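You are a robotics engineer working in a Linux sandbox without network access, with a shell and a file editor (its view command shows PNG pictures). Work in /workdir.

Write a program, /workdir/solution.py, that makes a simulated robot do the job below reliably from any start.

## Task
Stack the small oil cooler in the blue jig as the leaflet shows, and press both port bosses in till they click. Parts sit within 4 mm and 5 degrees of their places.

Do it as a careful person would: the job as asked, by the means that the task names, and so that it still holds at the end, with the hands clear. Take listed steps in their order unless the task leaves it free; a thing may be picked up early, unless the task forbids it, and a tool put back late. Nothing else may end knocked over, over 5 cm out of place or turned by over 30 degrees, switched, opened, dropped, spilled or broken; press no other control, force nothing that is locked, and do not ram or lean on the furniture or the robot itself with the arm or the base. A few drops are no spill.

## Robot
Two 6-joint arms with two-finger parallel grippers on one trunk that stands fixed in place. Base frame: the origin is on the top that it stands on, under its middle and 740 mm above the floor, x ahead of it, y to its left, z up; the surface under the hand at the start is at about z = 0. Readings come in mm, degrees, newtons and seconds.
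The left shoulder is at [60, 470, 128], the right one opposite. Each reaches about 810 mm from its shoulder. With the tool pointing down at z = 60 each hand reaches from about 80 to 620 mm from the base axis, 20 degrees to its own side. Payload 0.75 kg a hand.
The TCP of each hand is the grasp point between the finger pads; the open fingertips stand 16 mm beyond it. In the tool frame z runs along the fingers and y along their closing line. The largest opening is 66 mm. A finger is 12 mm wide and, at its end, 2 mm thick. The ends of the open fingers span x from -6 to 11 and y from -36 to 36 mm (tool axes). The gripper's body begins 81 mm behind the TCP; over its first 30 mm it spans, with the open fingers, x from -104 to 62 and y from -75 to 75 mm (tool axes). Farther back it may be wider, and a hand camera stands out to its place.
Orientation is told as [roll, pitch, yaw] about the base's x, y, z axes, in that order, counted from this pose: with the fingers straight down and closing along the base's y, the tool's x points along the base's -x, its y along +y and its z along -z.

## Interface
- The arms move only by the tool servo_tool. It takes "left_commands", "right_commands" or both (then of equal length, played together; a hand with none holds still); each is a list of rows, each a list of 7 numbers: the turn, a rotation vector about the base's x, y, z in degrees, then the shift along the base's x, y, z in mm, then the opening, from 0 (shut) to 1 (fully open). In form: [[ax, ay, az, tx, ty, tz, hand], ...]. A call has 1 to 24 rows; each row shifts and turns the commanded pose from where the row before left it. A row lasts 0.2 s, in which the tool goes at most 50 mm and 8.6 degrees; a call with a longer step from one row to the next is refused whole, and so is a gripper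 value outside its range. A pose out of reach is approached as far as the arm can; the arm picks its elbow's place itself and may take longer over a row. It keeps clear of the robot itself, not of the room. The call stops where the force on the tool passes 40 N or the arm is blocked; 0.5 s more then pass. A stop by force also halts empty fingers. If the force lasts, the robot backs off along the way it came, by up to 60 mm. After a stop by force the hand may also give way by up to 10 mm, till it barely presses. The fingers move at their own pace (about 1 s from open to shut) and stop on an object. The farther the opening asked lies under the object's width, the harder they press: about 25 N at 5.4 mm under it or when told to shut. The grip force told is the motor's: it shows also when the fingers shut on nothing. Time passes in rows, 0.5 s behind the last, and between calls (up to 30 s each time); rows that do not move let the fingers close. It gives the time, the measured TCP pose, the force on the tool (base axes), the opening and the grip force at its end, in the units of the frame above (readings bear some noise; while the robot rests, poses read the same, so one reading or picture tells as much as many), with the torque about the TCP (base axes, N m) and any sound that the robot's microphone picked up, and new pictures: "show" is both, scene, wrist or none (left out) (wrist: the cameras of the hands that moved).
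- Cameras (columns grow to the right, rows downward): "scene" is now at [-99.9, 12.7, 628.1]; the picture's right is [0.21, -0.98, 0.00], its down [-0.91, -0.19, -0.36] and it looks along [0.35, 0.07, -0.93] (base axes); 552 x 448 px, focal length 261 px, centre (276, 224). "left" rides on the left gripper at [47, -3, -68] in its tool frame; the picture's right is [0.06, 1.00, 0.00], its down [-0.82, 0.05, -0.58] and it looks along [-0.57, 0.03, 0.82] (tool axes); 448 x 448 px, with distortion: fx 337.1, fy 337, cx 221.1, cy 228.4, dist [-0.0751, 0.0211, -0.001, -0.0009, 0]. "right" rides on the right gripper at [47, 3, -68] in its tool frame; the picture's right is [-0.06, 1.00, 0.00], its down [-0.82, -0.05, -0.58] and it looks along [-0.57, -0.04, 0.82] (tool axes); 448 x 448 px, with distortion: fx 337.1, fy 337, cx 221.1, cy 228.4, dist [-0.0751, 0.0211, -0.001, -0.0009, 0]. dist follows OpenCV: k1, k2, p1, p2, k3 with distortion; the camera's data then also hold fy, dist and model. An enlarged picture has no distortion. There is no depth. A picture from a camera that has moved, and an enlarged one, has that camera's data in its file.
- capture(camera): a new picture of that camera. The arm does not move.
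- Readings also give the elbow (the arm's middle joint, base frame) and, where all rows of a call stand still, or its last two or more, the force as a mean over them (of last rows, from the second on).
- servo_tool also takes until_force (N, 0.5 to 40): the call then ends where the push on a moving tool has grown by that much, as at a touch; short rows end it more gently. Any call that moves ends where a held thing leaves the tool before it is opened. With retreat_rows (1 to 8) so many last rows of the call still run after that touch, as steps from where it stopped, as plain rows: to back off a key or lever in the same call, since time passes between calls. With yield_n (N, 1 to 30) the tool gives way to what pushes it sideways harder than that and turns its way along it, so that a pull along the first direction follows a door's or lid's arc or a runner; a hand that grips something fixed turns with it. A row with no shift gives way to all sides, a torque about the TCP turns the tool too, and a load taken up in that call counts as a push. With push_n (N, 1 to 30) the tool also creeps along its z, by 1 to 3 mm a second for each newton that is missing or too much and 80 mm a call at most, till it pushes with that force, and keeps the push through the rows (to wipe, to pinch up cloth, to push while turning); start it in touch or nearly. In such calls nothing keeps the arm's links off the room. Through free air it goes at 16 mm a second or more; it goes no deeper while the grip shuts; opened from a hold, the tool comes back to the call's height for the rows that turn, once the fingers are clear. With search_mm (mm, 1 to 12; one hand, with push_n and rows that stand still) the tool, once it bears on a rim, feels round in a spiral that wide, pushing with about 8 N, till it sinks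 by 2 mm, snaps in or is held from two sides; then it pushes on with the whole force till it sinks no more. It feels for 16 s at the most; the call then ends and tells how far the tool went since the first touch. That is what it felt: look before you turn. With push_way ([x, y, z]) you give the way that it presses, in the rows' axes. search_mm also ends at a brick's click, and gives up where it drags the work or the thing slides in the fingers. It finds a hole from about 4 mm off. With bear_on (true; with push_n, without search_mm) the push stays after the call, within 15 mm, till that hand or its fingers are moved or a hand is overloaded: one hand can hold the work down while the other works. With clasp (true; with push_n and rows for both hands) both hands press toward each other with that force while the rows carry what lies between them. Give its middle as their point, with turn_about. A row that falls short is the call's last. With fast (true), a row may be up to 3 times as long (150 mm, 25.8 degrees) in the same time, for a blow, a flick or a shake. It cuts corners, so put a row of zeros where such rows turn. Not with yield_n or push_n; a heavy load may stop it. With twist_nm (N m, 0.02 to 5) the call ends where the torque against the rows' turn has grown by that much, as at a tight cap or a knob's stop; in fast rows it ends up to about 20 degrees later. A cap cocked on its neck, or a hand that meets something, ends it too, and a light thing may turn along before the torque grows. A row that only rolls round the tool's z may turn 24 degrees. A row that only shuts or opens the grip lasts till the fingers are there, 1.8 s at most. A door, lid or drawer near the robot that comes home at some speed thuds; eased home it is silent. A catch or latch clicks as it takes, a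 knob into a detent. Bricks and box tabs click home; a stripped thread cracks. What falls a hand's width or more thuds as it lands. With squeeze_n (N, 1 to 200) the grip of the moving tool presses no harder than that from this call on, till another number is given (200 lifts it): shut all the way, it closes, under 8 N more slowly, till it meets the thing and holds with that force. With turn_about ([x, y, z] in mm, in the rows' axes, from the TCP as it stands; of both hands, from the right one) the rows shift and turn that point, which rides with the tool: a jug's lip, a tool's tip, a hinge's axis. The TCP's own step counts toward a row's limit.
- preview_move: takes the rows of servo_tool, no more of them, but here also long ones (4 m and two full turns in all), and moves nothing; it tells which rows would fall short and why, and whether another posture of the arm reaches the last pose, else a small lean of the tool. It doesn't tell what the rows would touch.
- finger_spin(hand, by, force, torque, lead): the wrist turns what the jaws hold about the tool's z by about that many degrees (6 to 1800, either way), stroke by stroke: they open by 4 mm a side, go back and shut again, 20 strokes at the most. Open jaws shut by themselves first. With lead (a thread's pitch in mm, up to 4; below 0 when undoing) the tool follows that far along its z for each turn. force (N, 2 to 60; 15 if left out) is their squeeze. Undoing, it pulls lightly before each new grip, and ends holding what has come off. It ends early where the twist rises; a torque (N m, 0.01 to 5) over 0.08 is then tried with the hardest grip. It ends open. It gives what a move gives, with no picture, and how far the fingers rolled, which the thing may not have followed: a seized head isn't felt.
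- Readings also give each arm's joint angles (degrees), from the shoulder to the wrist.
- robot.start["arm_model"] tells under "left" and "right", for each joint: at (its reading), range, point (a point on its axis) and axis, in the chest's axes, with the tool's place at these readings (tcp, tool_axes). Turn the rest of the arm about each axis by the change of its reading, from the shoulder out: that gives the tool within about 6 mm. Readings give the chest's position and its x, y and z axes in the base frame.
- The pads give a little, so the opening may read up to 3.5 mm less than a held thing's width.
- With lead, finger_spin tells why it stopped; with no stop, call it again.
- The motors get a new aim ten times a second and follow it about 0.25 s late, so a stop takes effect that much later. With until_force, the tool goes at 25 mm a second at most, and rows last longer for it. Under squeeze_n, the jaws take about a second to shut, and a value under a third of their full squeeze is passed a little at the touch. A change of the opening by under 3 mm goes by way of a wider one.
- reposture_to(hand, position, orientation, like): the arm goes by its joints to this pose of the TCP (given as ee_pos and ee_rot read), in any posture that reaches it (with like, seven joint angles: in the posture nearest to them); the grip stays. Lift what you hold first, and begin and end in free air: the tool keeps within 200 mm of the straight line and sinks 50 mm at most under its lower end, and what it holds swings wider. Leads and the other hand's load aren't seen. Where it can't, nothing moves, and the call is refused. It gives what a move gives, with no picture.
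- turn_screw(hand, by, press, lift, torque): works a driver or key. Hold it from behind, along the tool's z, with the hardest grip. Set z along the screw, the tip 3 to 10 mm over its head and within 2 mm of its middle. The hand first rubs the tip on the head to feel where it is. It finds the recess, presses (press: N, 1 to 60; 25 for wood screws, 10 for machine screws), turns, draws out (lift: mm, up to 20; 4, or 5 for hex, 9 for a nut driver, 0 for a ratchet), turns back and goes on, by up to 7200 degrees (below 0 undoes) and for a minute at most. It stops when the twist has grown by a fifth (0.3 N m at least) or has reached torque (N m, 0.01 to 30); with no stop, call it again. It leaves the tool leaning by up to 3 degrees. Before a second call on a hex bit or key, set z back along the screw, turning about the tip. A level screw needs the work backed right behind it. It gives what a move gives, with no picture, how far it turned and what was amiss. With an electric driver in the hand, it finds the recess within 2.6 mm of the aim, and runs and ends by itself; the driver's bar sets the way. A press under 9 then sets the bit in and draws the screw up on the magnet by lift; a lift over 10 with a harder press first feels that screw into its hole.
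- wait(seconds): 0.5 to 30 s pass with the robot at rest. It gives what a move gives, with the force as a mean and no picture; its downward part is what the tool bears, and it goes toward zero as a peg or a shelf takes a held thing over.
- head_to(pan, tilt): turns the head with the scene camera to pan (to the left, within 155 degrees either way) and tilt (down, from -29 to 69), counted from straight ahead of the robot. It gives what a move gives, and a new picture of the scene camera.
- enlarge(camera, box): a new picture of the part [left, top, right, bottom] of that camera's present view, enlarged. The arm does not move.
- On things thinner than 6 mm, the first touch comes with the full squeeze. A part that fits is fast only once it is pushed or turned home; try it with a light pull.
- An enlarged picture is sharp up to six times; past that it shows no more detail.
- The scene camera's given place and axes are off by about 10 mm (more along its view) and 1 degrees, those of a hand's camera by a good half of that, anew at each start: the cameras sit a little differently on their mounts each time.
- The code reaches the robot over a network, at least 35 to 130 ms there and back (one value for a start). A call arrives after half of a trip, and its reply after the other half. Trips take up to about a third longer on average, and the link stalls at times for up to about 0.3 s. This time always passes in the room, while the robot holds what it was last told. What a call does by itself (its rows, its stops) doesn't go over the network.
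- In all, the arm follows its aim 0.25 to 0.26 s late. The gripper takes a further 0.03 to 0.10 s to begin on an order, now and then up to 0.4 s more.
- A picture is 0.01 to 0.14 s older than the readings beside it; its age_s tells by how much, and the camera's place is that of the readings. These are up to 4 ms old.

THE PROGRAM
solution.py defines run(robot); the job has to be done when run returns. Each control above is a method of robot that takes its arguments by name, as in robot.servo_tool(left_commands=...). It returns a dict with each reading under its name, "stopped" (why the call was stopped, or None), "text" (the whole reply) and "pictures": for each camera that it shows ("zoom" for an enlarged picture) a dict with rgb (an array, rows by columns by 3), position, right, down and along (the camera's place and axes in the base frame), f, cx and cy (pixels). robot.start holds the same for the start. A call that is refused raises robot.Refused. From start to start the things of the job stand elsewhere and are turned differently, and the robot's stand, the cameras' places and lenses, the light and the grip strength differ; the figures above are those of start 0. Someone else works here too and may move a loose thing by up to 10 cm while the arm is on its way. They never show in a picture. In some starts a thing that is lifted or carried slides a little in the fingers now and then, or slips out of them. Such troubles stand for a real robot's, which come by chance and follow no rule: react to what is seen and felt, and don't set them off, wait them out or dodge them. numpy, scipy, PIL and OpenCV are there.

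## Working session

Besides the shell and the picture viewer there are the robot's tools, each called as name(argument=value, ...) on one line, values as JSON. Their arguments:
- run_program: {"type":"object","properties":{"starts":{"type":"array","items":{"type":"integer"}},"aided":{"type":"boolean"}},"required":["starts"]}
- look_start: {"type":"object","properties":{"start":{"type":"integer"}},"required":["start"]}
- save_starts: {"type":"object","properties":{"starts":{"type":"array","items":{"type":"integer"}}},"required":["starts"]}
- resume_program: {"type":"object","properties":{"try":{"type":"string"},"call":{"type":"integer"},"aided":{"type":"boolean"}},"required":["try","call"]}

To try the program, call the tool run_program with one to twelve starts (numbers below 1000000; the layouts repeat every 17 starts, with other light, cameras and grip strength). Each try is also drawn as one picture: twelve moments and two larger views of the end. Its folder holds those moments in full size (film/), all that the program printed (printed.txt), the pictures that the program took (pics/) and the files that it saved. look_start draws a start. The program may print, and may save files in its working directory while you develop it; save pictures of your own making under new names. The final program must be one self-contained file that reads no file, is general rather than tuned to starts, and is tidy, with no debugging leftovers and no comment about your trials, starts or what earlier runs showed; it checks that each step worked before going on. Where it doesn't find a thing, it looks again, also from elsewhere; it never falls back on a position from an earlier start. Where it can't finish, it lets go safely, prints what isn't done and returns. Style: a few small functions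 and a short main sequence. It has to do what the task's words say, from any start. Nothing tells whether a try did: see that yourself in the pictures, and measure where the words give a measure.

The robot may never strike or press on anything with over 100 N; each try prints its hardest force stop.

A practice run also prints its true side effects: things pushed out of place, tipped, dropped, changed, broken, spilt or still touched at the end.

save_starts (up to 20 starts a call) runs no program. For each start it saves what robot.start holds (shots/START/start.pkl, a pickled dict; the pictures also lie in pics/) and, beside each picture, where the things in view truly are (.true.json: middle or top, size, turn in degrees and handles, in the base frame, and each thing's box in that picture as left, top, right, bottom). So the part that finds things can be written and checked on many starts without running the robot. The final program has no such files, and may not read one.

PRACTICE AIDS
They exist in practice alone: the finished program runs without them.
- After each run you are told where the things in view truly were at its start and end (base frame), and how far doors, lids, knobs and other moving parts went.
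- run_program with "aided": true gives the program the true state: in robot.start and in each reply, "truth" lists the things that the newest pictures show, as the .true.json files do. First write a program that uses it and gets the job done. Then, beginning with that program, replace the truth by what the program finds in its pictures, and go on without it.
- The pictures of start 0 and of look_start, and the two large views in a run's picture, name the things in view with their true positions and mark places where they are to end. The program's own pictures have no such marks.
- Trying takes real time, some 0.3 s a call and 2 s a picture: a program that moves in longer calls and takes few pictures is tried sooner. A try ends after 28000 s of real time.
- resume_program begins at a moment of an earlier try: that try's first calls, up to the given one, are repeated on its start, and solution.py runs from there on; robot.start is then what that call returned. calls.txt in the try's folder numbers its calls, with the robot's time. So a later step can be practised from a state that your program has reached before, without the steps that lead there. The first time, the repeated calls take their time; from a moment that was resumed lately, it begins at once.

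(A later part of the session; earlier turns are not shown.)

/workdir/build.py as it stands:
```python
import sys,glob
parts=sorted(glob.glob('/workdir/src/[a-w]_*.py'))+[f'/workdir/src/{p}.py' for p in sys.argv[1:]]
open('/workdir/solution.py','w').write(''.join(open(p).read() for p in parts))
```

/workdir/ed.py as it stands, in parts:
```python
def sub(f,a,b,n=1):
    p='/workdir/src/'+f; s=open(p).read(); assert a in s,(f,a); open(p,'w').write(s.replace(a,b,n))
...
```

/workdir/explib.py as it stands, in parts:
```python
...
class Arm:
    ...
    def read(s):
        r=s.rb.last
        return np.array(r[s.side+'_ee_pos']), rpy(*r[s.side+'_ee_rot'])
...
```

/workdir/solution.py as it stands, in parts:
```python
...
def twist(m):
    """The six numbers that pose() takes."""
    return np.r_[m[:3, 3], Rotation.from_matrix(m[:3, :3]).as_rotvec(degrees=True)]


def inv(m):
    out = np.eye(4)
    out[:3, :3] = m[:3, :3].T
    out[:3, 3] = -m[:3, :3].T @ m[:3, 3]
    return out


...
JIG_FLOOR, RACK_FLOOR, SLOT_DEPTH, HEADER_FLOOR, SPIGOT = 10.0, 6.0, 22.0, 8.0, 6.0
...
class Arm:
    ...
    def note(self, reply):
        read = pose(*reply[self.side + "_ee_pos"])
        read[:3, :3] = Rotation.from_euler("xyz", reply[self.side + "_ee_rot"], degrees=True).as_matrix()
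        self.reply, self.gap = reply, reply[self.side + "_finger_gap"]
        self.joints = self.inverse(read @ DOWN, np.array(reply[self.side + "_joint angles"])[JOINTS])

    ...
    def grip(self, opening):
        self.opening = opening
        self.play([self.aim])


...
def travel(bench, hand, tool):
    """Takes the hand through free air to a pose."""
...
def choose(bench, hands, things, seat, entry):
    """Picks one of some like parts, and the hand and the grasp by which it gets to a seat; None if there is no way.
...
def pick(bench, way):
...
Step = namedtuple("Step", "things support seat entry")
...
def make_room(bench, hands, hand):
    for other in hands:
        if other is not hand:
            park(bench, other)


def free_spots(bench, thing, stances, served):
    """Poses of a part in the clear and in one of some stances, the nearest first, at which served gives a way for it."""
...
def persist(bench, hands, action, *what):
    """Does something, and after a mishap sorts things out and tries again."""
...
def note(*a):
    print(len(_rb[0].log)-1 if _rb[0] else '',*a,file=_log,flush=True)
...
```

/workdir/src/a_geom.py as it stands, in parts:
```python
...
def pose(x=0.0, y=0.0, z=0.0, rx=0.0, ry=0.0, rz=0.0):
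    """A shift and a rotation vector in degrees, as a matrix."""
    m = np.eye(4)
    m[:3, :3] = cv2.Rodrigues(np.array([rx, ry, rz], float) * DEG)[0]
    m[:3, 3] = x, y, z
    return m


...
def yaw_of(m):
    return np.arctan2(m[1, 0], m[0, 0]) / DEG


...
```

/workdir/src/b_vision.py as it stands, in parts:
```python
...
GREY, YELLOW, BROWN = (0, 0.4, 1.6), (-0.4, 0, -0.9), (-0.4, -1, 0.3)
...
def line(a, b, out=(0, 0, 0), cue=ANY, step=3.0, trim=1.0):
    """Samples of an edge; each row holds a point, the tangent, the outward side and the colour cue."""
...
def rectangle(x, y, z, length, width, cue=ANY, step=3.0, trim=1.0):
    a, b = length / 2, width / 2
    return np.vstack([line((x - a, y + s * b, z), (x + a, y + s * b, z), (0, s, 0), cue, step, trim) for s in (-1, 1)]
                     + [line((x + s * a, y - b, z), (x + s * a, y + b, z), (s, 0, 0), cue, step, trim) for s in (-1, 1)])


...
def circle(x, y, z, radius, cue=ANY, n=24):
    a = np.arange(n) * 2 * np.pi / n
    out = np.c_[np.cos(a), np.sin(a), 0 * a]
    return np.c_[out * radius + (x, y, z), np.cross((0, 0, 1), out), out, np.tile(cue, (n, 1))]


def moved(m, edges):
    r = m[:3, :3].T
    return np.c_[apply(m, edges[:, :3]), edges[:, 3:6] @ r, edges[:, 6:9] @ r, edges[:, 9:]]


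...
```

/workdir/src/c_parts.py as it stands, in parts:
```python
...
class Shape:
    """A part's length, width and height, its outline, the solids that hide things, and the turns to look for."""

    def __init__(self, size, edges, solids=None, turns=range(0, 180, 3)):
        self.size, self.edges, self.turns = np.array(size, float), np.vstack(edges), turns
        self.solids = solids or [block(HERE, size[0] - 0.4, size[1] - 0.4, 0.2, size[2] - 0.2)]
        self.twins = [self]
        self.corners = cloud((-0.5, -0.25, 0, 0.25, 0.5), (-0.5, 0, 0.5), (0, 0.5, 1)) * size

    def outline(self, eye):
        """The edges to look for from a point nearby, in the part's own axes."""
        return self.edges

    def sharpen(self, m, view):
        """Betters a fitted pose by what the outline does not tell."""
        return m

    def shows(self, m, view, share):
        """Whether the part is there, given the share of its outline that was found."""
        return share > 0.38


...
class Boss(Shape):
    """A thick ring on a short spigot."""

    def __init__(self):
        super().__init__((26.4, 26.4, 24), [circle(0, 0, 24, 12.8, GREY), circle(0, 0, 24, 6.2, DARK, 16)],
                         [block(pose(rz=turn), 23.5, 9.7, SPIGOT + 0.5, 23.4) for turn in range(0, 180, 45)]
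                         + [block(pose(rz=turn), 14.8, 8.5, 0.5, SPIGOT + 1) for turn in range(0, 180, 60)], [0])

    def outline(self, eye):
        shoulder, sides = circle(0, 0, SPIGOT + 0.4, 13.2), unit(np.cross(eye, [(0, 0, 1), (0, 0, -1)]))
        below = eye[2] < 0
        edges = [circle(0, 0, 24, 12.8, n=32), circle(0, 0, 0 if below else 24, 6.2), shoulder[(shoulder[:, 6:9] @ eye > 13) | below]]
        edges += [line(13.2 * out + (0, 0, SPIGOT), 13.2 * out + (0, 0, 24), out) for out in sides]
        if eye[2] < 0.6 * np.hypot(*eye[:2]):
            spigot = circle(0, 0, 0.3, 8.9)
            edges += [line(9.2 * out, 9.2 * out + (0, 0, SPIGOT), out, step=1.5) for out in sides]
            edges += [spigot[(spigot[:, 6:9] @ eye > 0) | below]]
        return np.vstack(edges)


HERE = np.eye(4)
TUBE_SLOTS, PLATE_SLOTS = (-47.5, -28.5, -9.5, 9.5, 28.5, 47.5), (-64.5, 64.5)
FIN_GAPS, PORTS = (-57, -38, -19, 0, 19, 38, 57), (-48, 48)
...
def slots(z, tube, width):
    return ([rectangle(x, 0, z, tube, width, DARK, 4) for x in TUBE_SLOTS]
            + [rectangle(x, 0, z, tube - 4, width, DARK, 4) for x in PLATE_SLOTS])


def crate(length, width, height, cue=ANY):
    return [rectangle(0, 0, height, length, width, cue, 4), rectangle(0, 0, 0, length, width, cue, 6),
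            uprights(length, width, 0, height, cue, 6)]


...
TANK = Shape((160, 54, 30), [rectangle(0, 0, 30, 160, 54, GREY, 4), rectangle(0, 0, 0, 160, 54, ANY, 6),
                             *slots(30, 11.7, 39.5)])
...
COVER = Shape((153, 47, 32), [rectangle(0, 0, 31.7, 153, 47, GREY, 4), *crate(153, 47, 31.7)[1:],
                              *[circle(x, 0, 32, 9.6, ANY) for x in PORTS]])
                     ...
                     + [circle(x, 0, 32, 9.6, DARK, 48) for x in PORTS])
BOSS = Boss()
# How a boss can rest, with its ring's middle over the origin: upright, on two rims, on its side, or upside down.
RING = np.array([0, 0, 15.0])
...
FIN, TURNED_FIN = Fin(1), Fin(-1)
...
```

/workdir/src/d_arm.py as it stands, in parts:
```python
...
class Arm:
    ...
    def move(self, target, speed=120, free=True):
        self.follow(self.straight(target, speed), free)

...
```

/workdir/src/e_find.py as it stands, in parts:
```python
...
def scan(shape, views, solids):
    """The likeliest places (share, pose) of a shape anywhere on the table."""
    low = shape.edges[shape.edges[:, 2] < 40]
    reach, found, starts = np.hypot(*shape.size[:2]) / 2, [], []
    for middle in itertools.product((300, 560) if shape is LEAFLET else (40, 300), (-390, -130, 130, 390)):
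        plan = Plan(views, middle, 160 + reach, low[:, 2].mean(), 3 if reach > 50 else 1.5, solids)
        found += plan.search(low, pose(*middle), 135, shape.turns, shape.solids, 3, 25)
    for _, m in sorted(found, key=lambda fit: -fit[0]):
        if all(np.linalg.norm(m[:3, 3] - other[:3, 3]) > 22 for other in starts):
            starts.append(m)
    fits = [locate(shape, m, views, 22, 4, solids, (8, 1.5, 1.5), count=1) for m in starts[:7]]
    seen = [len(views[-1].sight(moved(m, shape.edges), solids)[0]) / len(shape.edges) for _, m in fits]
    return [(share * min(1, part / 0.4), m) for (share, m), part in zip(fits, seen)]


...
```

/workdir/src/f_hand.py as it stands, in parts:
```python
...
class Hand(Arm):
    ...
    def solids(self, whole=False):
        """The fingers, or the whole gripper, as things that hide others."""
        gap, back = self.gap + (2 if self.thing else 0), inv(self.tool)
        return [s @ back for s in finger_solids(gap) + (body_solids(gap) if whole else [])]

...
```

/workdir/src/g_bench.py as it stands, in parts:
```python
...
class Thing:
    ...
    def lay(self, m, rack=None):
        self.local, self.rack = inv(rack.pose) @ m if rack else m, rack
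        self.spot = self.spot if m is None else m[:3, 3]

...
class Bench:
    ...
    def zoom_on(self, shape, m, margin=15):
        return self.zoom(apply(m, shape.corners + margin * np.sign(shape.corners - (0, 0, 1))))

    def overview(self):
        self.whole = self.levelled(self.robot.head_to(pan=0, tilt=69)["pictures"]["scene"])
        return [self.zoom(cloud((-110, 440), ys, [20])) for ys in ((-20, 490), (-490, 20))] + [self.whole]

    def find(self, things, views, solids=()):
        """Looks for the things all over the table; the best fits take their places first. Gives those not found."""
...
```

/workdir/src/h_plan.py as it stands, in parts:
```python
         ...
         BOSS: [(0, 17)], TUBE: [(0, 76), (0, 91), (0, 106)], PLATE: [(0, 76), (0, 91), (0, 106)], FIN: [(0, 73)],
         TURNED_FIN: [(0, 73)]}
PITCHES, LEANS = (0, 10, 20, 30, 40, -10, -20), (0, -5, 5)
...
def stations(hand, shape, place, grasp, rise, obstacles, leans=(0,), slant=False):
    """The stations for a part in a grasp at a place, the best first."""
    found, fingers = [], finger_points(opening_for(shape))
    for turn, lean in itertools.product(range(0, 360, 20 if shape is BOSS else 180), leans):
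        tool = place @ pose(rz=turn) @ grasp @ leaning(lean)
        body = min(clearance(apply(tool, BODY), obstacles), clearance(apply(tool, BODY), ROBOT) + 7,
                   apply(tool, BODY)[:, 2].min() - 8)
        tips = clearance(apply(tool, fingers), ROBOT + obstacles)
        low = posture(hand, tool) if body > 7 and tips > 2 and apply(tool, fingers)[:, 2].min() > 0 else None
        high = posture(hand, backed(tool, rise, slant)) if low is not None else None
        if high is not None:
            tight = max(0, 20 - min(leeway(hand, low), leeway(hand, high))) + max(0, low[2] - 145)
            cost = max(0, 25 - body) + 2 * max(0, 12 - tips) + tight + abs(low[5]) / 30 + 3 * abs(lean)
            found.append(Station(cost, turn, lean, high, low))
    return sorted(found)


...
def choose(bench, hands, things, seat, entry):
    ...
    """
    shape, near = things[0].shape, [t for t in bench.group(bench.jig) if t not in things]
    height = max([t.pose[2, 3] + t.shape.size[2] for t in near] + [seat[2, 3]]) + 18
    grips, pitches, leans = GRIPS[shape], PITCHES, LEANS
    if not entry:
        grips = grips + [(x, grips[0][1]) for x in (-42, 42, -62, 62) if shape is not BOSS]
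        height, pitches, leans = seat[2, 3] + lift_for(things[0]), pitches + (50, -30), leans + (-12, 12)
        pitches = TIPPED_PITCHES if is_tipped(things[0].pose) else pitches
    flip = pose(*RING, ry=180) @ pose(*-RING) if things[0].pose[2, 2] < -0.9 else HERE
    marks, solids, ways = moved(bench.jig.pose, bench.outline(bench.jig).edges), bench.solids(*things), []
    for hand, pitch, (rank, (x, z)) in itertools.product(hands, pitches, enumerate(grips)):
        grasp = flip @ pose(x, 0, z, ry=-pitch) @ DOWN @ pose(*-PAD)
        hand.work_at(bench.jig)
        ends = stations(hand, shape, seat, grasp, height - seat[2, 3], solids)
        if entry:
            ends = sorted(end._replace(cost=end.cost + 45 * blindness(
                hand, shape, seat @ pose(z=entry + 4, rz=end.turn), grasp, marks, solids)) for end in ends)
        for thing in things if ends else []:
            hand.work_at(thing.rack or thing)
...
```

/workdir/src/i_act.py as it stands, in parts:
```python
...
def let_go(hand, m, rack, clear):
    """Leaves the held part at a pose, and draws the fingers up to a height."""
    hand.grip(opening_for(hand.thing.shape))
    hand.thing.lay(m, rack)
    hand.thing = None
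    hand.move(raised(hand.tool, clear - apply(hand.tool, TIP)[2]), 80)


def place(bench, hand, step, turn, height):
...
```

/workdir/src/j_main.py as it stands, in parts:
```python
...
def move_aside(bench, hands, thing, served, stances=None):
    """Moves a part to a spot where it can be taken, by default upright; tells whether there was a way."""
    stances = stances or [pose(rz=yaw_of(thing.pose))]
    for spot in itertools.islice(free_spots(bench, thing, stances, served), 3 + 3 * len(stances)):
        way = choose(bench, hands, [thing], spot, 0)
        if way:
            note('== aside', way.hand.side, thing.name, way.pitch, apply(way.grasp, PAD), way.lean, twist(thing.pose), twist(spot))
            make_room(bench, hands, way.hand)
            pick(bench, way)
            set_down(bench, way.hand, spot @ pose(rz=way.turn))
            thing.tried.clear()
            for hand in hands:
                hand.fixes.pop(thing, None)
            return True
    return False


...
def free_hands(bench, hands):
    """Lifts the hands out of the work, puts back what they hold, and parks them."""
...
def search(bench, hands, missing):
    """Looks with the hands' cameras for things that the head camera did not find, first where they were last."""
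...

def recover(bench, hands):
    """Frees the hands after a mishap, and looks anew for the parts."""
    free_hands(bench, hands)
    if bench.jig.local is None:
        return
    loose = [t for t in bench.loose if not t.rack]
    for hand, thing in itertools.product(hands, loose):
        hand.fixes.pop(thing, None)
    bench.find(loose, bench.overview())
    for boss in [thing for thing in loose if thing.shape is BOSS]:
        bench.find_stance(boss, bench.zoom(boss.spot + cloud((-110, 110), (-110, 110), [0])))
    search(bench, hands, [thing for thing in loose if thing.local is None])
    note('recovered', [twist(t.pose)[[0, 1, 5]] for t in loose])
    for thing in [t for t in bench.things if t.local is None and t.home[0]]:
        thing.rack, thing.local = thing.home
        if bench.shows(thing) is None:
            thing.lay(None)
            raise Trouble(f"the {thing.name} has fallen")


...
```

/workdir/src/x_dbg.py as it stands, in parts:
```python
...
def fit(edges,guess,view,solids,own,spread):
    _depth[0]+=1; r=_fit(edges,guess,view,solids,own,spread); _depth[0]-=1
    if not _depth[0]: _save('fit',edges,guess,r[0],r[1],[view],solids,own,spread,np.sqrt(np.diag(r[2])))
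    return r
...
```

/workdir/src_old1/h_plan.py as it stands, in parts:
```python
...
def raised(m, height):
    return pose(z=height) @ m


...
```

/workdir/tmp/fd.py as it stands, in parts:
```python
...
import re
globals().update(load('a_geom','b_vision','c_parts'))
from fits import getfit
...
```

View /workdir/tmp/a.png

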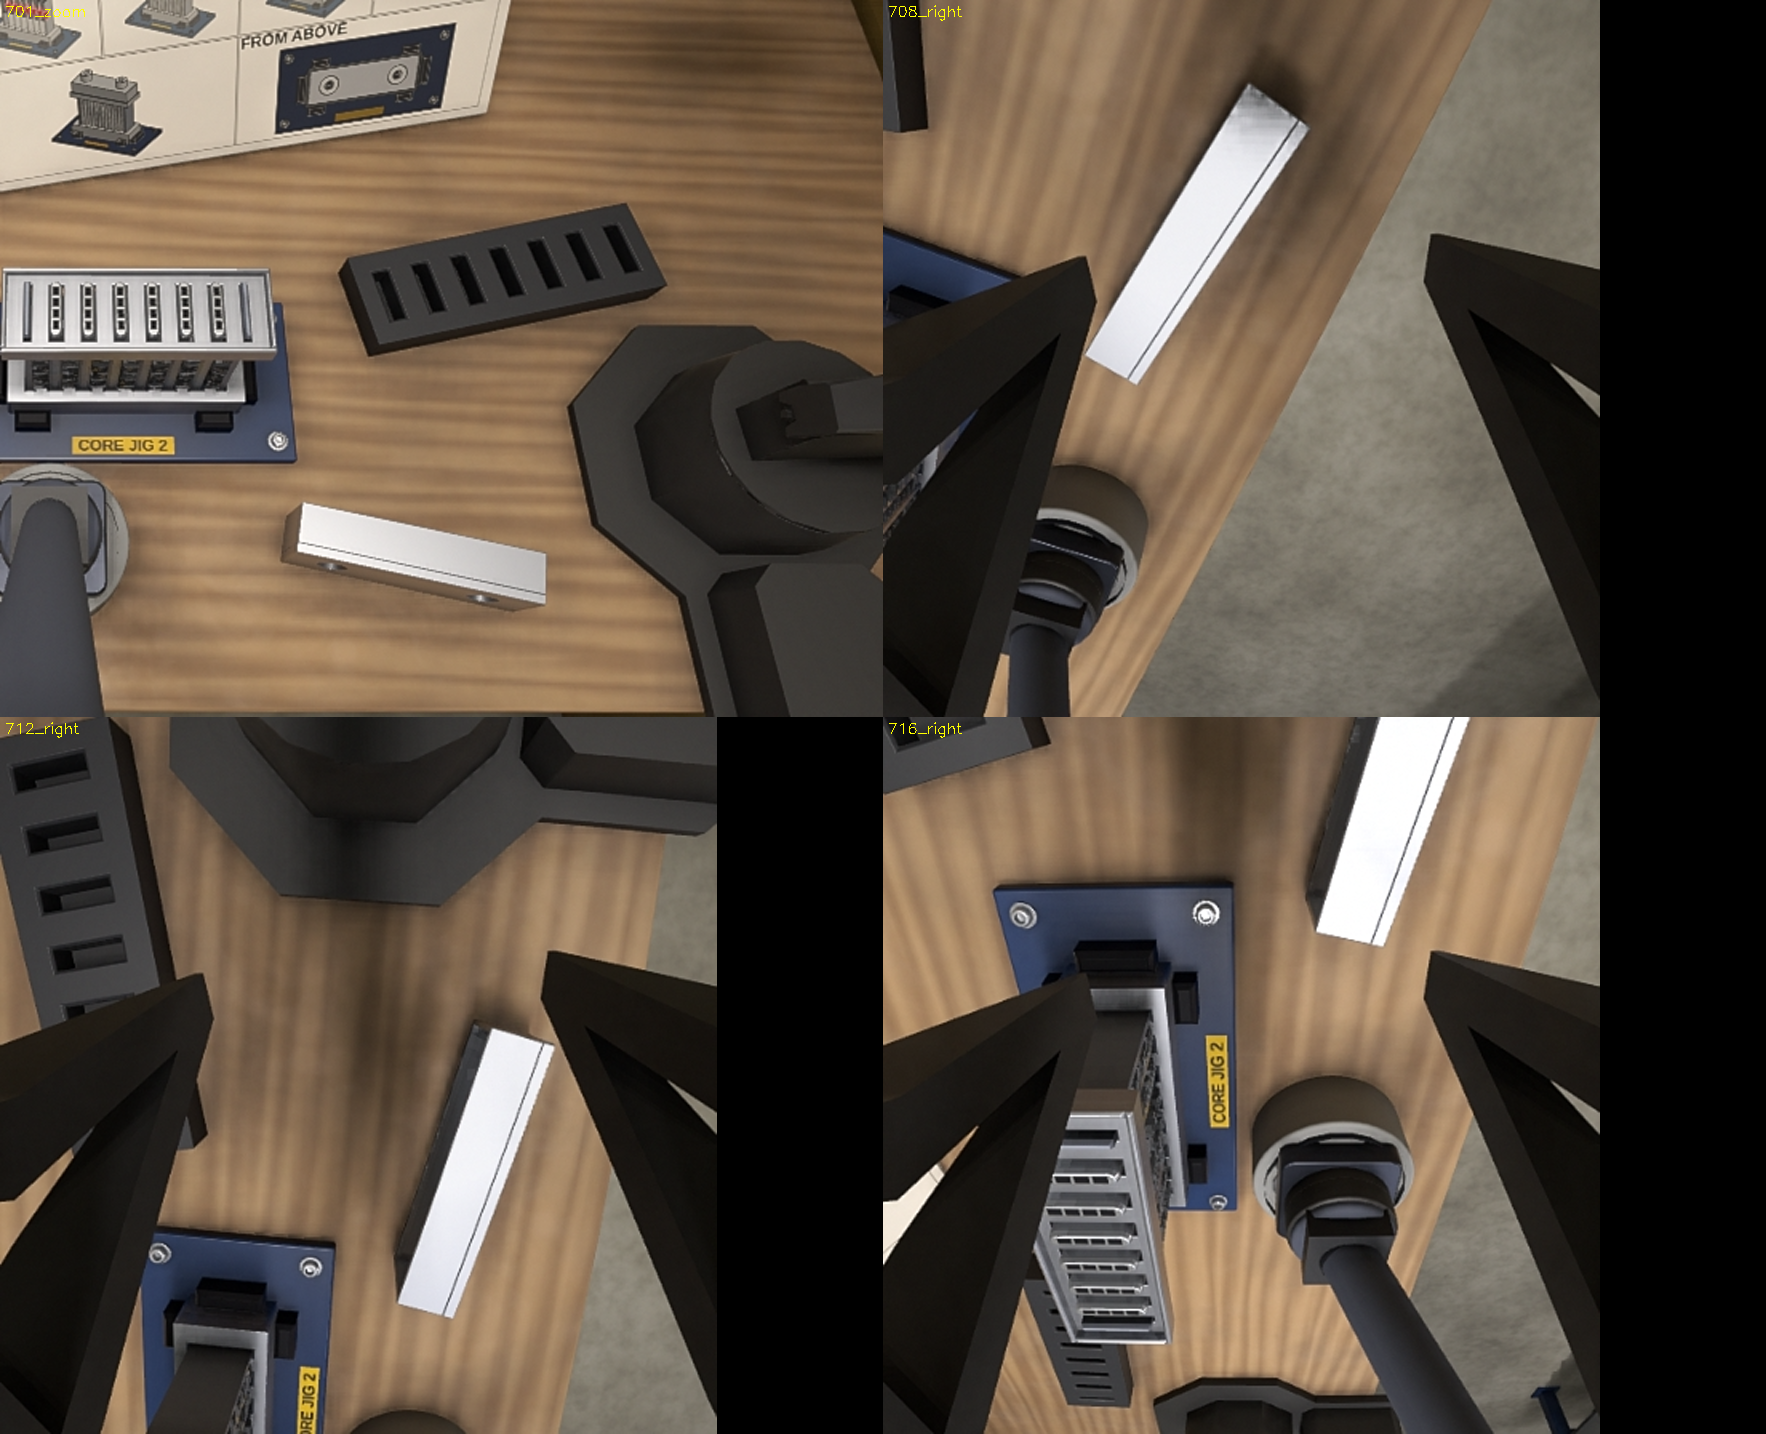

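```bash
cd /workdir; sed -i "s/'c_parts'/'c_parts.py'/; s/'i_act'/'i_act.py'/" tmp/e.py; PYTHONPATH=. python3 tmp/e.py; cat > tmp/e.py <<'E'
from ed import *
sub('c_parts.py','''    """A part's length, width and height, its outline, the solids that hide things, and the turns to look for."""

''','''    """A part's length, width and height, its outline, the solids that hide things, and the turns to look for."""

    symmetry = 180      # the least turn about z after which it fits as before

''')
sub('c_parts.py',"        self.twins = [self]\n","        self.twins, self.upright = [self], self\n")
sub('c_parts.py','''    """A thick ring on a short spigot."""

''','''    """A thick ring on a short spigot."""

    symmetry = 20

''')
sub('c_parts.py','''HERE = np.eye(4)
''','''class Lying(Shape):
    """A tank on its side, with its top, which some marks tell, toward -y."""

    symmetry = 360

    def __init__(self, upright, marks):
        length, width, height = upright.size
        super().__init__((length, height, width), [rectangle(0, 0, width, length, height, GREY, 4), *crate(length, height, width)[1:],
                                                   moved(pose(0, height / 2, width / 2, rx=90), np.vstack(marks))], turns=range(0, 360, 3))
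        self.upright = upright


HERE = np.eye(4)
''')
sub('c_parts.py','''BOSS = Boss()
''','''LYING = {TANK: Lying(TANK, slots(30, 11.7, 39.5)),
         COVER: Lying(COVER, [line((-76, 23.5, 26), (76, 23.5, 26)), *[circle(x, 0, 32, 9.6) for x in PORTS]])}
BOSS = Boss()
''')
sub('e_find.py',"shape.edges[:, 2] < 40]","shape.edges[:, 2] < 56]")
sub('h_plan.py',"         TURNED_FIN: [(0, 73)]}","         TURNED_FIN: [(0, 73)], LYING[TANK]: [(0, 44)], LYING[COVER]: [(0, 37)]}")
sub('h_plan.py',"range(0, 360, 20 if shape is BOSS else 180)","range(0, 360, shape.symmetry)")
sub('h_plan.py','''    flip = pose(*RING, ry=180) @ pose(*-RING) if things[0].pose[2, 2] < -0.9 else HERE
''','''    flips = [pose(*RING, ry=180) @ pose(*-RING) if things[0].pose[2, 2] < -0.9 else HERE] + [pose(rz=180)] * (shape.symmetry > 180)
''')
sub('h_plan.py',"for hand, pitch, (rank, (x, z)) in itertools.product(hands, pitches, enumerate(grips)):","for hand, flip, pitch, (rank, (x, z)) in itertools.product(hands, flips, pitches, enumerate(grips)):")
sub('i_act.py','''    hand.thing = None
    hand.move(raised(hand.tool, clear''','''    hand.thing = None
    if not rack:
        hand.move(hand.tool @ pose(z=-20), 40, free=False)
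    hand.move(raised(hand.tool, clear''')
sub('j_main.py','''def recover(bench, hands):''','''def stand_up(bench, hands, tank):
    """Looks for a tank that lies on its side, and tilts it till it tips back onto its base."""
    shape = tank.shape = LYING[tank.shape]
    if not bench.find([tank], bench.overview()):
        view = bench.zoom_on(shape, tank.pose)
        tank.lay(max((tank.pose @ pose(rz=turn) for turn in (0, 180)),
                     key=lambda m: fit(shape.edges, m, view, bench.solids(tank), shape.solids, (2, 2, 2, 0.5, 0.5, 1))[1]))
        tilted = [pose(rz=yaw_of(tank.pose) + turn) @ pose(rx=-52) @ pose(y=-shape.size[1] / 2) for turn in range(0, 360, 45)]
        move_aside(bench, hands, tank, lambda: True, tilted)
        free_hands(bench, hands)
    tank.shape = shape.upright
    bench.find([tank], bench.overview())


def recover(bench, hands):''')
sub('j_main.py','''        hand.fixes.pop(thing, None)
    bench.find(loose, bench.overview())
''','''        hand.fixes.pop(thing, None)
        thing.shape = thing.shape.upright
    bench.find(loose, bench.overview())
''')
sub('j_main.py','''    search(bench, hands, [thing for thing in loose if thing.local is None])
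''','''    for tank in [thing for thing in loose if thing.shape in LYING and thing.local is None]:
        stand_up(bench, hands, tank)
    search(bench, hands, [thing for thing in loose if thing.local is None])
''')
E
PYTHONPATH=. python3 tmp/e.py; cat tmp/off.py tmp/t8.py | head -60; ls runs/036_start38/state
```

```text
import sys; sys.path.insert(0,'/workdir')
import pickle,glob,numpy as np
np.set_printoptions(precision=1,suppress=True,linewidth=200)
src=''.join(open(p).read() for p in sorted(glob.glob('/workdir/src/[a-w]_*.py')))
exec(compile(src,'sol','exec'),globals())
class RB:
    def preview_move(s,**k): return {'text':'ok'}
_rb=RB()
class _U(pickle.Unpickler):
    def persistent_load(s,k): return _rb if k=='robot' else globals()[k]
def restore(run,tag): return _U(open(f'/workdir/runs/{run}/state/{tag}.pkl','rb')).load()
def note(*a): print(*a)
def dbg(*a): pass
_restore=restore
def restore(run,tag):
    b,h=_restore(run,tag)
    for t in b.things: t.__dict__.setdefault('tried',[])
    for x in h: x.fixes={k:(*v,np.zeros(6))[:3] for k,v in x.fixes.items()}
    return b,h
exec(open('/workdir/tmp/off.py').read())
from dev import loadpic,draw
from mont import mont
import time,os
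ims=[]
def note(*a): print(*a[1:],end=" | ")
def show(v,m):
    im=draw(v,moved(m,BOSS.outline(apply(inv(m),v.camera[:3,3]))),[s@inv(m) for s in BOSS.solids],6)
    c=np.int32(v.project(apply(m,(0,0,12)))*6).clip(200,None); ims.append(im[c[1]-200:c[1]+200,c[0]-200:c[0]+200])
for run,ck,files,spot in (('033_start17',19,['782_zoom','998_zoom','788_left'],(233,404)),('028_start1',19,['929_zoom','935_left'],(87,340)),('028_start13',18,['743_zoom','749_left'],(-56,128)),('029_start16',1,['663_zoom','667_left'],(362,281))):
    for f in files:
        b,hands=restore(run,ck)
        p=loadpic(f'runs/{run}/pics/{f}.png')
        if 'zoom' in f: v=b.levelled(p)
        else: v=View(p)
        t=time.time(); boss=[x for x in b.bosses if not x.rack][-1]; boss.lay(pose(*spot)); boss.lay(None)
        b.find_stance(boss,v); m=boss.pose
        if m is None: print(run,f,'none'); continue
        print(run,f,apply(m,RING),m[:3,2].round(2)*100,round(time.time()-t,1))
        show(v,m)
mont([i for i in ims if i.size],'tmp/a.png',5,0.7)
0.pkl
1.pkl
10.pkl
11.pkl
12.pkl
13.pkl
14.pkl
15.pkl
16.pkl
17.pkl
2.pkl
3.pkl
4.pkl
5.pkl
6.pkl
7.pkl
8.pkl
9.pkl
```

```bash
cd /workdir; cat > src/x_side.py <<'E'

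def tumble(bench, hands, thing):
    stances = [pose(z=62, rz=yaw_of(thing.pose) + turn) @ pose(rx=68) for turn in range(0, 360, 45)]
    for spot in itertools.islice(free_spots(bench, thing, stances, lambda: True), 40):
        way = choose(bench, hands, [thing], spot, 0)
        if way:
            note('== TUMBLE', thing.name, way.hand.side, way.pitch, twist(spot))
            make_room(bench, hands, way.hand); pick(bench, way); hand = way.hand
            m = spot @ pose(rz=way.turn)
            travel(bench, hand, raised(m, 60) @ inv(hand.hold)); hand.move(m @ inv(hand.hold))
            hand.grip(thing.shape.size[1] + 5); hand.thing = None; thing.lay(m); thing.lay(None)
            hand.move(hand.tool @ pose(z=-30), 60, free=False)
            return

def assemble(bench, hands):
    persist(bench, hands, get_bearings)
    for thing in bench.cover, bench.tank:
        persist(bench, hands, tumble, thing)
        persist(bench, hands, recover)
    persist(bench, hands, fit_in, Step([bench.tank], bench.jig, pose(z=JIG_FLOOR), 16))
    note('ALL DONE')
E
python3 build.py x_side x_dbg; python3 -c "import ast;ast.parse(open('solution.py').read())"
```

```text
(no output)
```

run_program(starts=[4,12,15])

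```text
start 4: the program ran to its end; ended at 520 s after 313 calls; force stops 1, the hardest at 40 N; side effects: none; picture: runs/037_start4/film.png
truly, at the start (base frame, mm): lower tank middle [47.0, 275.0, 15.0], turned -92.0 degrees; flat tube middle [214.0, 340.0, 64.0], turned -93.0 degrees; flat tube middle [212.0, 310.0, 64.0], turned -93.0 degrees; flat tube middle [211.0, 280.0, 64.0], turned -93.0 degrees; flat tube middle [209.0, 250.0, 64.0], turned -93.0 degrees; flat tube middle [208.0, 220.0, 64.0], turned -93.0 degrees; flat tube middle [207.0, 190.0, 64.0], turned -93.0 degrees; side plate middle [215.0, 368.0, 64.0], turned -93.0 degrees; side plate middle [205.0, 158.0, 64.0], turned -93.0 degrees; fin strip middle [178.0, -243.0, 46.0], turned -78.0 degrees; fin strip middle [185.0, -272.0, 46.0], turned -78.0 degrees; fin strip middle [191.0, -301.0, 46.0], turned -78.0 degrees; fin strip middle [197.0, -331.0, 46.0], turned -78.0 degrees; fin strip middle [204.0, -360.0, 46.0], turned -78.0 degrees; fin strip middle [210.0, -389.0, 46.0], turned -78.0 degrees; fin strip middle [217.0, -419.0, 46.0], turned -78.0 degrees
truly, at the end (base frame, mm): lower tank middle [120.0, -50.0, 25.0], turned -90.0 degrees; flat tube middle [214.0, 340.0, 64.0], turned -93.0 degrees; flat tube middle [212.0, 310.0, 64.0], turned -93.0 degrees; flat tube middle [211.0, 280.0, 64.0], turned -93.0 degrees; flat tube middle [209.0, 250.0, 64.0], turned -93.0 degrees; flat tube middle [208.0, 220.0, 64.0], turned -93.0 degrees; flat tube middle [207.0, 190.0, 64.0], turned -93.0 degrees; side plate middle [215.0, 368.0, 64.0], turned -93.0 degrees; side plate middle [205.0, 158.0, 64.0], turned -93.0 degrees; fin strip middle [178.0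, -243.0, 46.0], turned -78.0 degrees; fin strip middle [185.0, -273.0, 46.0], turned -78.0 degrees; fin strip middle [191.0, -302.0, 46.0], turned -78.0 degrees; fin strip middle [197.0, -331.0, 46.0], turned -78.0 degrees; fin strip middle [204.0, -361.0, 46.0], turned -78.0 degrees; fin strip middle [210.0, -390.0, 46.0], turned -78.0 degrees; fin strip middle [216.0, -419.0, 46.0], turned -78.0 degrees

start 12: the program ran to its end; ended at 329 s after 183 calls; force stops 0; side effects: none; picture: runs/037_start12/film.png
truly, at the start (base frame, mm): lower tank middle [272.0, -16.0, 15.0], turned 89.0 degrees; flat tube middle [243.0, 397.0, 64.0], turned -99.0 degrees; flat tube middle [239.0, 367.0, 64.0], turned -99.0 degrees; flat tube middle [234.0, 338.0, 64.0], turned -99.0 degrees; flat tube middle [230.0, 308.0, 64.0], turned -99.0 degrees; flat tube middle [225.0, 279.0, 64.0], turned -99.0 degrees; flat tube middle [220.0, 249.0, 64.0], turned -99.0 degrees; side plate middle [248.0, 425.0, 64.0], turned -99.0 degrees; side plate middle [216.0, 217.0, 64.0], turned -99.0 degrees; fin strip middle [270.0, -162.0, 46.0], turned -105.0 degrees; fin strip middle [262.0, -191.0, 46.0], turned -105.0 degrees; fin strip middle [254.0, -220.0, 46.0], turned -105.0 degrees; fin strip middle [247.0, -249.0, 46.0], turned -105.0 degrees; fin strip middle [239.0, -278.0, 46.0], turned -105.0 degrees; fin strip middle [231.0, -307.0, 46.0], turned -105.0 degrees; fin strip middle [223.0, -336.0, 46.0], turned -105.0 degrees
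truly, at the end (base frame, mm): lower tank middle [170.0, 0.0, 25.0], turned 90.0 degrees; flat tube middle [243.0, 397.0, 64.0], turned -99.0 degrees; flat tube middle [239.0, 367.0, 64.0], turned -99.0 degrees; flat tube middle [234.0, 338.0, 64.0], turned -99.0 degrees; flat tube middle [230.0, 308.0, 64.0], turned -99.0 degrees; flat tube middle [225.0, 279.0, 64.0], turned -99.0 degrees; flat tube middle [220.0, 249.0, 64.0], turned -99.0 degrees; side plate middle [248.0, 425.0, 64.0], turned -99.0 degrees; side plate middle [216.0, 217.0, 64.0], turned -99.0 degrees; fin strip middle [270.0, -162.0, 46.0], turned -105.0 degrees; fin strip middle [262.0, -191.0, 46.0], turned -105.0 degrees; fin strip middle [254.0, -220.0, 46.0], turned -105.0 degrees; fin strip middle [247.0, -249.0, 46.0], turned -105.0 degrees; fin strip middle [239.0, -278.0, 46.0], turned -105.0 degrees; fin strip middle [231.0, -307.0, 46.0], turned -105.0 degrees; fin strip middle [223.0, -336.0, 46.0], turned -105.0 degrees

start 15: the program ran to its end; ended at 221 s after 133 calls; force stops 0; side effects: none; picture: runs/037_start15/film.png
truly, at the start (base frame, mm): lower tank middle [93.0, 170.0, 15.0], turned -146.0 degrees; flat tube middle [301.0, 382.0, 64.0], turned -86.0 degrees; flat tube middle [303.0, 352.0, 64.0], turned -86.0 degrees; flat tube middle [305.0, 322.0, 64.0], turned -86.0 degrees; flat tube middle [307.0, 292.0, 64.0], turned -86.0 degrees; flat tube middle [309.0, 262.0, 64.0], turned -86.0 degrees; flat tube middle [311.0, 232.0, 64.0], turned -86.0 degrees; side plate middle [299.0, 409.0, 64.0], turned -86.0 degrees; side plate middle [313.0, 200.0, 64.0], turned -86.0 degrees; fin strip middle [267.0, -176.0, 46.0], turned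 -77.0 degrees; fin strip middle [274.0, -206.0, 46.0], turned -77.0 degrees; fin strip middle [280.0, -235.0, 46.0], turned -77.0 degrees; fin strip middle [287.0, -264.0, 46.0], turned -77.0 degrees; fin strip middle [293.0, -293.0, 46.0], turned -77.0 degrees; fin strip middle [300.0, -323.0, 46.0], turned -77.0 degrees; fin strip middle [306.0, -352.0, 46.0], turned -77.0 degrees
truly, at the end (base frame, mm): lower tank middle [170.0, 0.0, 25.0], turned -90.0 degrees; flat tube middle [301.0, 382.0, 64.0], turned -86.0 degrees; flat tube middle [303.0, 352.0, 64.0], turned -86.0 degrees; flat tube middle [305.0, 322.0, 64.0], turned -86.0 degrees; flat tube middle [307.0, 292.0, 64.0], turned -86.0 degrees; flat tube middle [309.0, 262.0, 64.0], turned -86.0 degrees; flat tube middle [311.0, 232.0, 64.0], turned -86.0 degrees; side plate middle [299.0, 409.0, 64.0], turned -86.0 degrees; side plate middle [313.0, 200.0, 64.0], turned -86.0 degrees; fin strip middle [267.0, -176.0, 46.0], turned -77.0 degrees; fin strip middle [274.0, -206.0, 46.0], turned -77.0 degrees; fin strip middle [280.0, -235.0, 46.0], turned -77.0 degrees; fin strip middle [287.0, -264.0, 46.0], turned -77.0 degrees; fin strip middle [293.0, -293.0, 46.0], turned -77.0 degrees; fin strip middle [300.0, -323.0, 46.0], turned -77.0 degrees; fin strip middle [306.0, -352.0, 46.0], turned -77.0 degrees
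```

```bash
cd /workdir; for s in 4 12 15; do echo "--- $s"; grep -E '==|!!|scan|<lambda>|recovered|DONE|Trace|Error' runs/037_start$s/log.txt | tail -n +7 | cut -c1-190; done
```

```text
--- 4
10 scan [219.5  69.5  86. ] [0.66, 0.55, 0.54]
10 scan [250.  70. 122.] [0.57, 0.45, 0.37]
43 == TUMBLE upper tank right 40 [ 230.  -125.    62.     3.6  -98.7 -146.3]
65 !! stopped in row 8 (right hand): the force on the tool passed its limit at 40 N (the readings are from after the stop); the commanded pose is now the measured one
65 !! trouble the right arm did not get there: stopped in row 8 (right hand): the force on the tool passed its limit at 40 N (the readings are from after the stop); the commanded pose is now
73 scan [160.  54.  14.] [0.86, 0.82, 0.81]
73 scan [26.4 26.4 24. ] [0.93, 0.92, 0.45]
73 scan [153.  47.  32.] [0.68, 0.66, 0.65]
73 scan [160.  54.  30.] [0.87, 0.83, 0.71]
78 scan [153.  32.  47.] [0.52, 0.5, 0.45]
81 scan [153.  47.  32.] [0.65, 0.62, 0.61]
85 scan [153.  47.  32.] [0.6, 0.51, 0.41]
89 scan [153.  47.  32.] [0.42, 0.38, 0.32]
93 scan [153.  47.  32.] [0.72, 0.54, 0.38]
93 recovered [array([ 49.4, 279.4,  88. ]), array([  45.4, -296.4,   92.7]), array([327.7, -99.1, 100.6]), array([-18.6, 100.3,  -0. ]), array([382.2, 165.3,  -0. ])]
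100 scan [160.  54.  14.] [0.86, 0.82, 0.81]
100 scan [26.4 26.4 24. ] [0.93, 0.92, 0.45]
100 scan [153.  47.  32.] [0.67, 0.66, 0.65]
100 scan [160.  54.  30.] [0.87, 0.83, 0.71]
105 scan [153.  32.  47.] [0.52, 0.5, 0.44]
108 scan [153.  47.  32.] [0.65, 0.62, 0.61]
112 scan [153.  47.  32.] [0.52, 0.37, 0.34]
116 scan [153.  47.  32.] [0.64, 0.51, 0.34]
120 scan [153.  47.  32.] [0.41, 0.39, 0.31]
126 scan [153.  47.  32.] [0.3, 0.28, 0.27]
132 scan [153.  47.  32.] [0.33, 0.29, 0.26]
138 scan [153.  47.  32.] [0.39, 0.37, 0.36]
144 scan [153.  47.  32.] [0.68, 0.67, 0.66]
148 scan [153.  47.  32.] [0.43, 0.28, 0.28]
156 scan [153.  47.  32.] [0.69, 0.65, 0.61]
164 scan [153.  47.  32.] [0.56, 0.51, 0.44]
171 scan [153.  47.  32.] [0.16, 0.14, 0.12]
175 scan [153.  47.  32.] [0.39, 0.3, 0.21]
179 scan [153.  47.  32.] [0.54, 0.39, 0.33]
179 !! trouble the upper tank is nowhere to be seen
187 scan [160.  54.  14.] [0.86, 0.82, 0.81]
187 scan [26.4 26.4 24. ] [0.93, 0.92, 0.45]
187 scan [153.  47.  32.] [0.68, 0.66, 0.65]
187 scan [160.  54.  30.] [0.88, 0.83, 0.71]
192 scan [153.  32.  47.] [0.51, 0.5, 0.45]
195 scan [153.  47.  32.] [0.65, 0.61, 0.61]
199 scan [153.  47.  32.] [0.71, 0.52, 0.35]
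199 recovered [array([ 49.5, 279.4,  88. ]), array([  45.4, -296.4,   92.7]), array([327.8, -95.4, 100.6]), array([-18.6, 100.3,   0. ]), array([382.2, 165.3,   0. ])]
206 scan [160.  54.  14.] [0.86, 0.82, 0.81]
206 scan [26.4 26.4 24. ] [0.93, 0.92, 0.46]
206 scan [153.  47.  32.] [0.68, 0.66, 0.65]
206 scan [160.  54.  30.] [0.88, 0.83, 0.71]
211 scan [153.  32.  47.] [0.51, 0.5, 0.44]
214 scan [153.  47.  32.] [0.64, 0.61, 0.61]
218 scan [153.  47.  32.] [0.71, 0.61, 0.33]
218 recovered [array([ 49.4, 279.4,  88. ]), array([  45.4, -296.4,   92.7]), array([327.6, -95.5, 100.7]), array([-18.6, 100.3,  -0. ]), array([382.2, 165.2,  -0. ])]
220 == TUMBLE lower tank left -30 [ 55.  225.   62.    1.7  99.7 147.9]
253 scan [160.  54.  14.] [0.86, 0.85, 0.81]
253 scan [26.4 26.4 24. ] [0.93, 0.92, 0.45]
253 scan [153.  47.  32.] [0.73, 0.73, 0.73]
253 scan [160.  54.  30.] [0.91, 0.83, 0.78]
258 scan [153.  32.  47.] [0.57, 0.5, 0.44]
261 scan [153.  47.  32.] [0.64, 0.61, 0.61]
265 scan [153.  47.  32.] [0.71, 0.53, 0.41]
265 recovered [array([ 52.5, 185.9,  17.6]), array([  45.4, -296.4,   92.7]), array([324.7, -79. , 100.7]), array([-18.6, 100.3,  -0. ]), array([382.2, 165.2,   0. ])]
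267 == lower tank left 0.0 [ 0.  0. 17.] 0 0 42.0
306 ALL DONE
--- 12
10 scan [219.5  69.5  86. ] [0.72, 0.72, 0.6]
10 scan [250.  70. 122.] [0.49, 0.39, 0.39]
28 == TUMBLE upper tank right -10 [ -20.  -250.    62.    40.3   69.7  103.4]
56 scan [153.  47.  32.] [0.81, 0.69, 0.69]
56 scan [160.  54.  14.] [0.9, 0.76, 0.73]
56 scan [26.4 26.4 24. ] [0.93, 0.92, 0.46]
56 scan [160.  54.  30.] [0.87, 0.77, 0.74]
58 recovered [array([254.1,  -6.6,  89.2]), array([ 124.4, -251.7,   90.4]), array([ -31.3, -262.1,  121.1]), array([ 59.9, 301.2,  -0.1]), array([  4.3, 111.2,  -0. ])]
60 == TUMBLE lower tank left 20 [255.    0.   62.   32.7  77.5 114.9]
85 scan [153.  47.  32.] [0.81, 0.69, 0.63]
85 scan [160.  54.  14.] [0.9, 0.73, 0.73]
85 scan [26.4 26.4 24. ] [0.93, 0.92, 0.42]
85 scan [160.  54.  30.] [0.79, 0.77, 0.7]
90 scan [160.  30.  54.] [0.46, 0.43, 0.39]
93 scan [160.  54.  30.] [0.79, 0.77, 0.7]
97 scan [160.  54.  30.] [0.74, 0.61, 0.6]
101 scan [160.  54.  30.] [0.69, 0.67, 0.6]
107 scan [160.  54.  30.] [0.74, 0.63, 0.6]
113 scan [160.  54.  30.] [0.23, 0.15, 0.14]
119 scan [160.  54.  30.] [0.53, 0.53, 0.21]
126 scan [160.  54.  30.] [0.63, 0.59, 0.57]
134 scan [160.  54.  30.] [0.44, 0.26, 0.26]
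141 scan [160.  54.  30.] [0.81, 0.72, 0.25]
141 recovered [array([274.2, -27. , 137. ]), array([ 124.4, -251.7,   90.5]), array([ -31.3, -262.1,  121.1]), array([ 59.9, 301.2,  -0.1]), array([  4.3, 111.2,  -0. ])]
143 == lower tank left 0.0 [-22.   0.  17.] 0 0 42.0
176 ALL DONE
--- 15
10 scan [219.5  69.5  86. ] [0.61, 0.5, 0.44]
10 scan [250.  70. 122.] [0.57, 0.44, 0.43]
28 == TUMBLE upper tank right -10 [  30.  -225.    62.    57.2   44.9   66.6]
56 scan [160.  54.  14.] [0.89, 0.86, 0.73]
56 scan [26.4 26.4 24. ] [0.93, 0.92, 0.45]
56 scan [153.  47.  32.] [0.88, 0.74, 0.7]
56 scan [160.  54.  30.] [0.93, 0.77, 0.77]
58 recovered [array([ 94.7, 159.6,  34.4]), array([ 165.4, -260.8,   82.7]), array([   8.9, -223.1,   93.3]), array([ 61.4, 288.7,  -0. ]), array([304.4,  79.9,   0.2])]
60 == TUMBLE lower tank left 30 [ 80.  175.   62.   65.8  20.4  30.2]
87 scan [160.  54.  14.] [0.89, 0.86, 0.75]
87 scan [26.4 26.4 24. ] [0.93, 0.92, 0.43]
87 scan [153.  47.  32.] [0.88, 0.75, 0.75]
87 scan [160.  54.  30.] [0.93, 0.79, 0.78]
89 recovered [array([ 59.6, 184.9,  38.2]), array([ 165.4, -260.8,   82.6]), array([   8.9, -223.1,   93.3]), array([ 61.4, 288.7,  -0.1]), array([304.4,  79.9,   0.3])]
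91 == lower tank left 0.0 [ 0.  0. 17.] 0 0 42.0
126 ALL DONE
```

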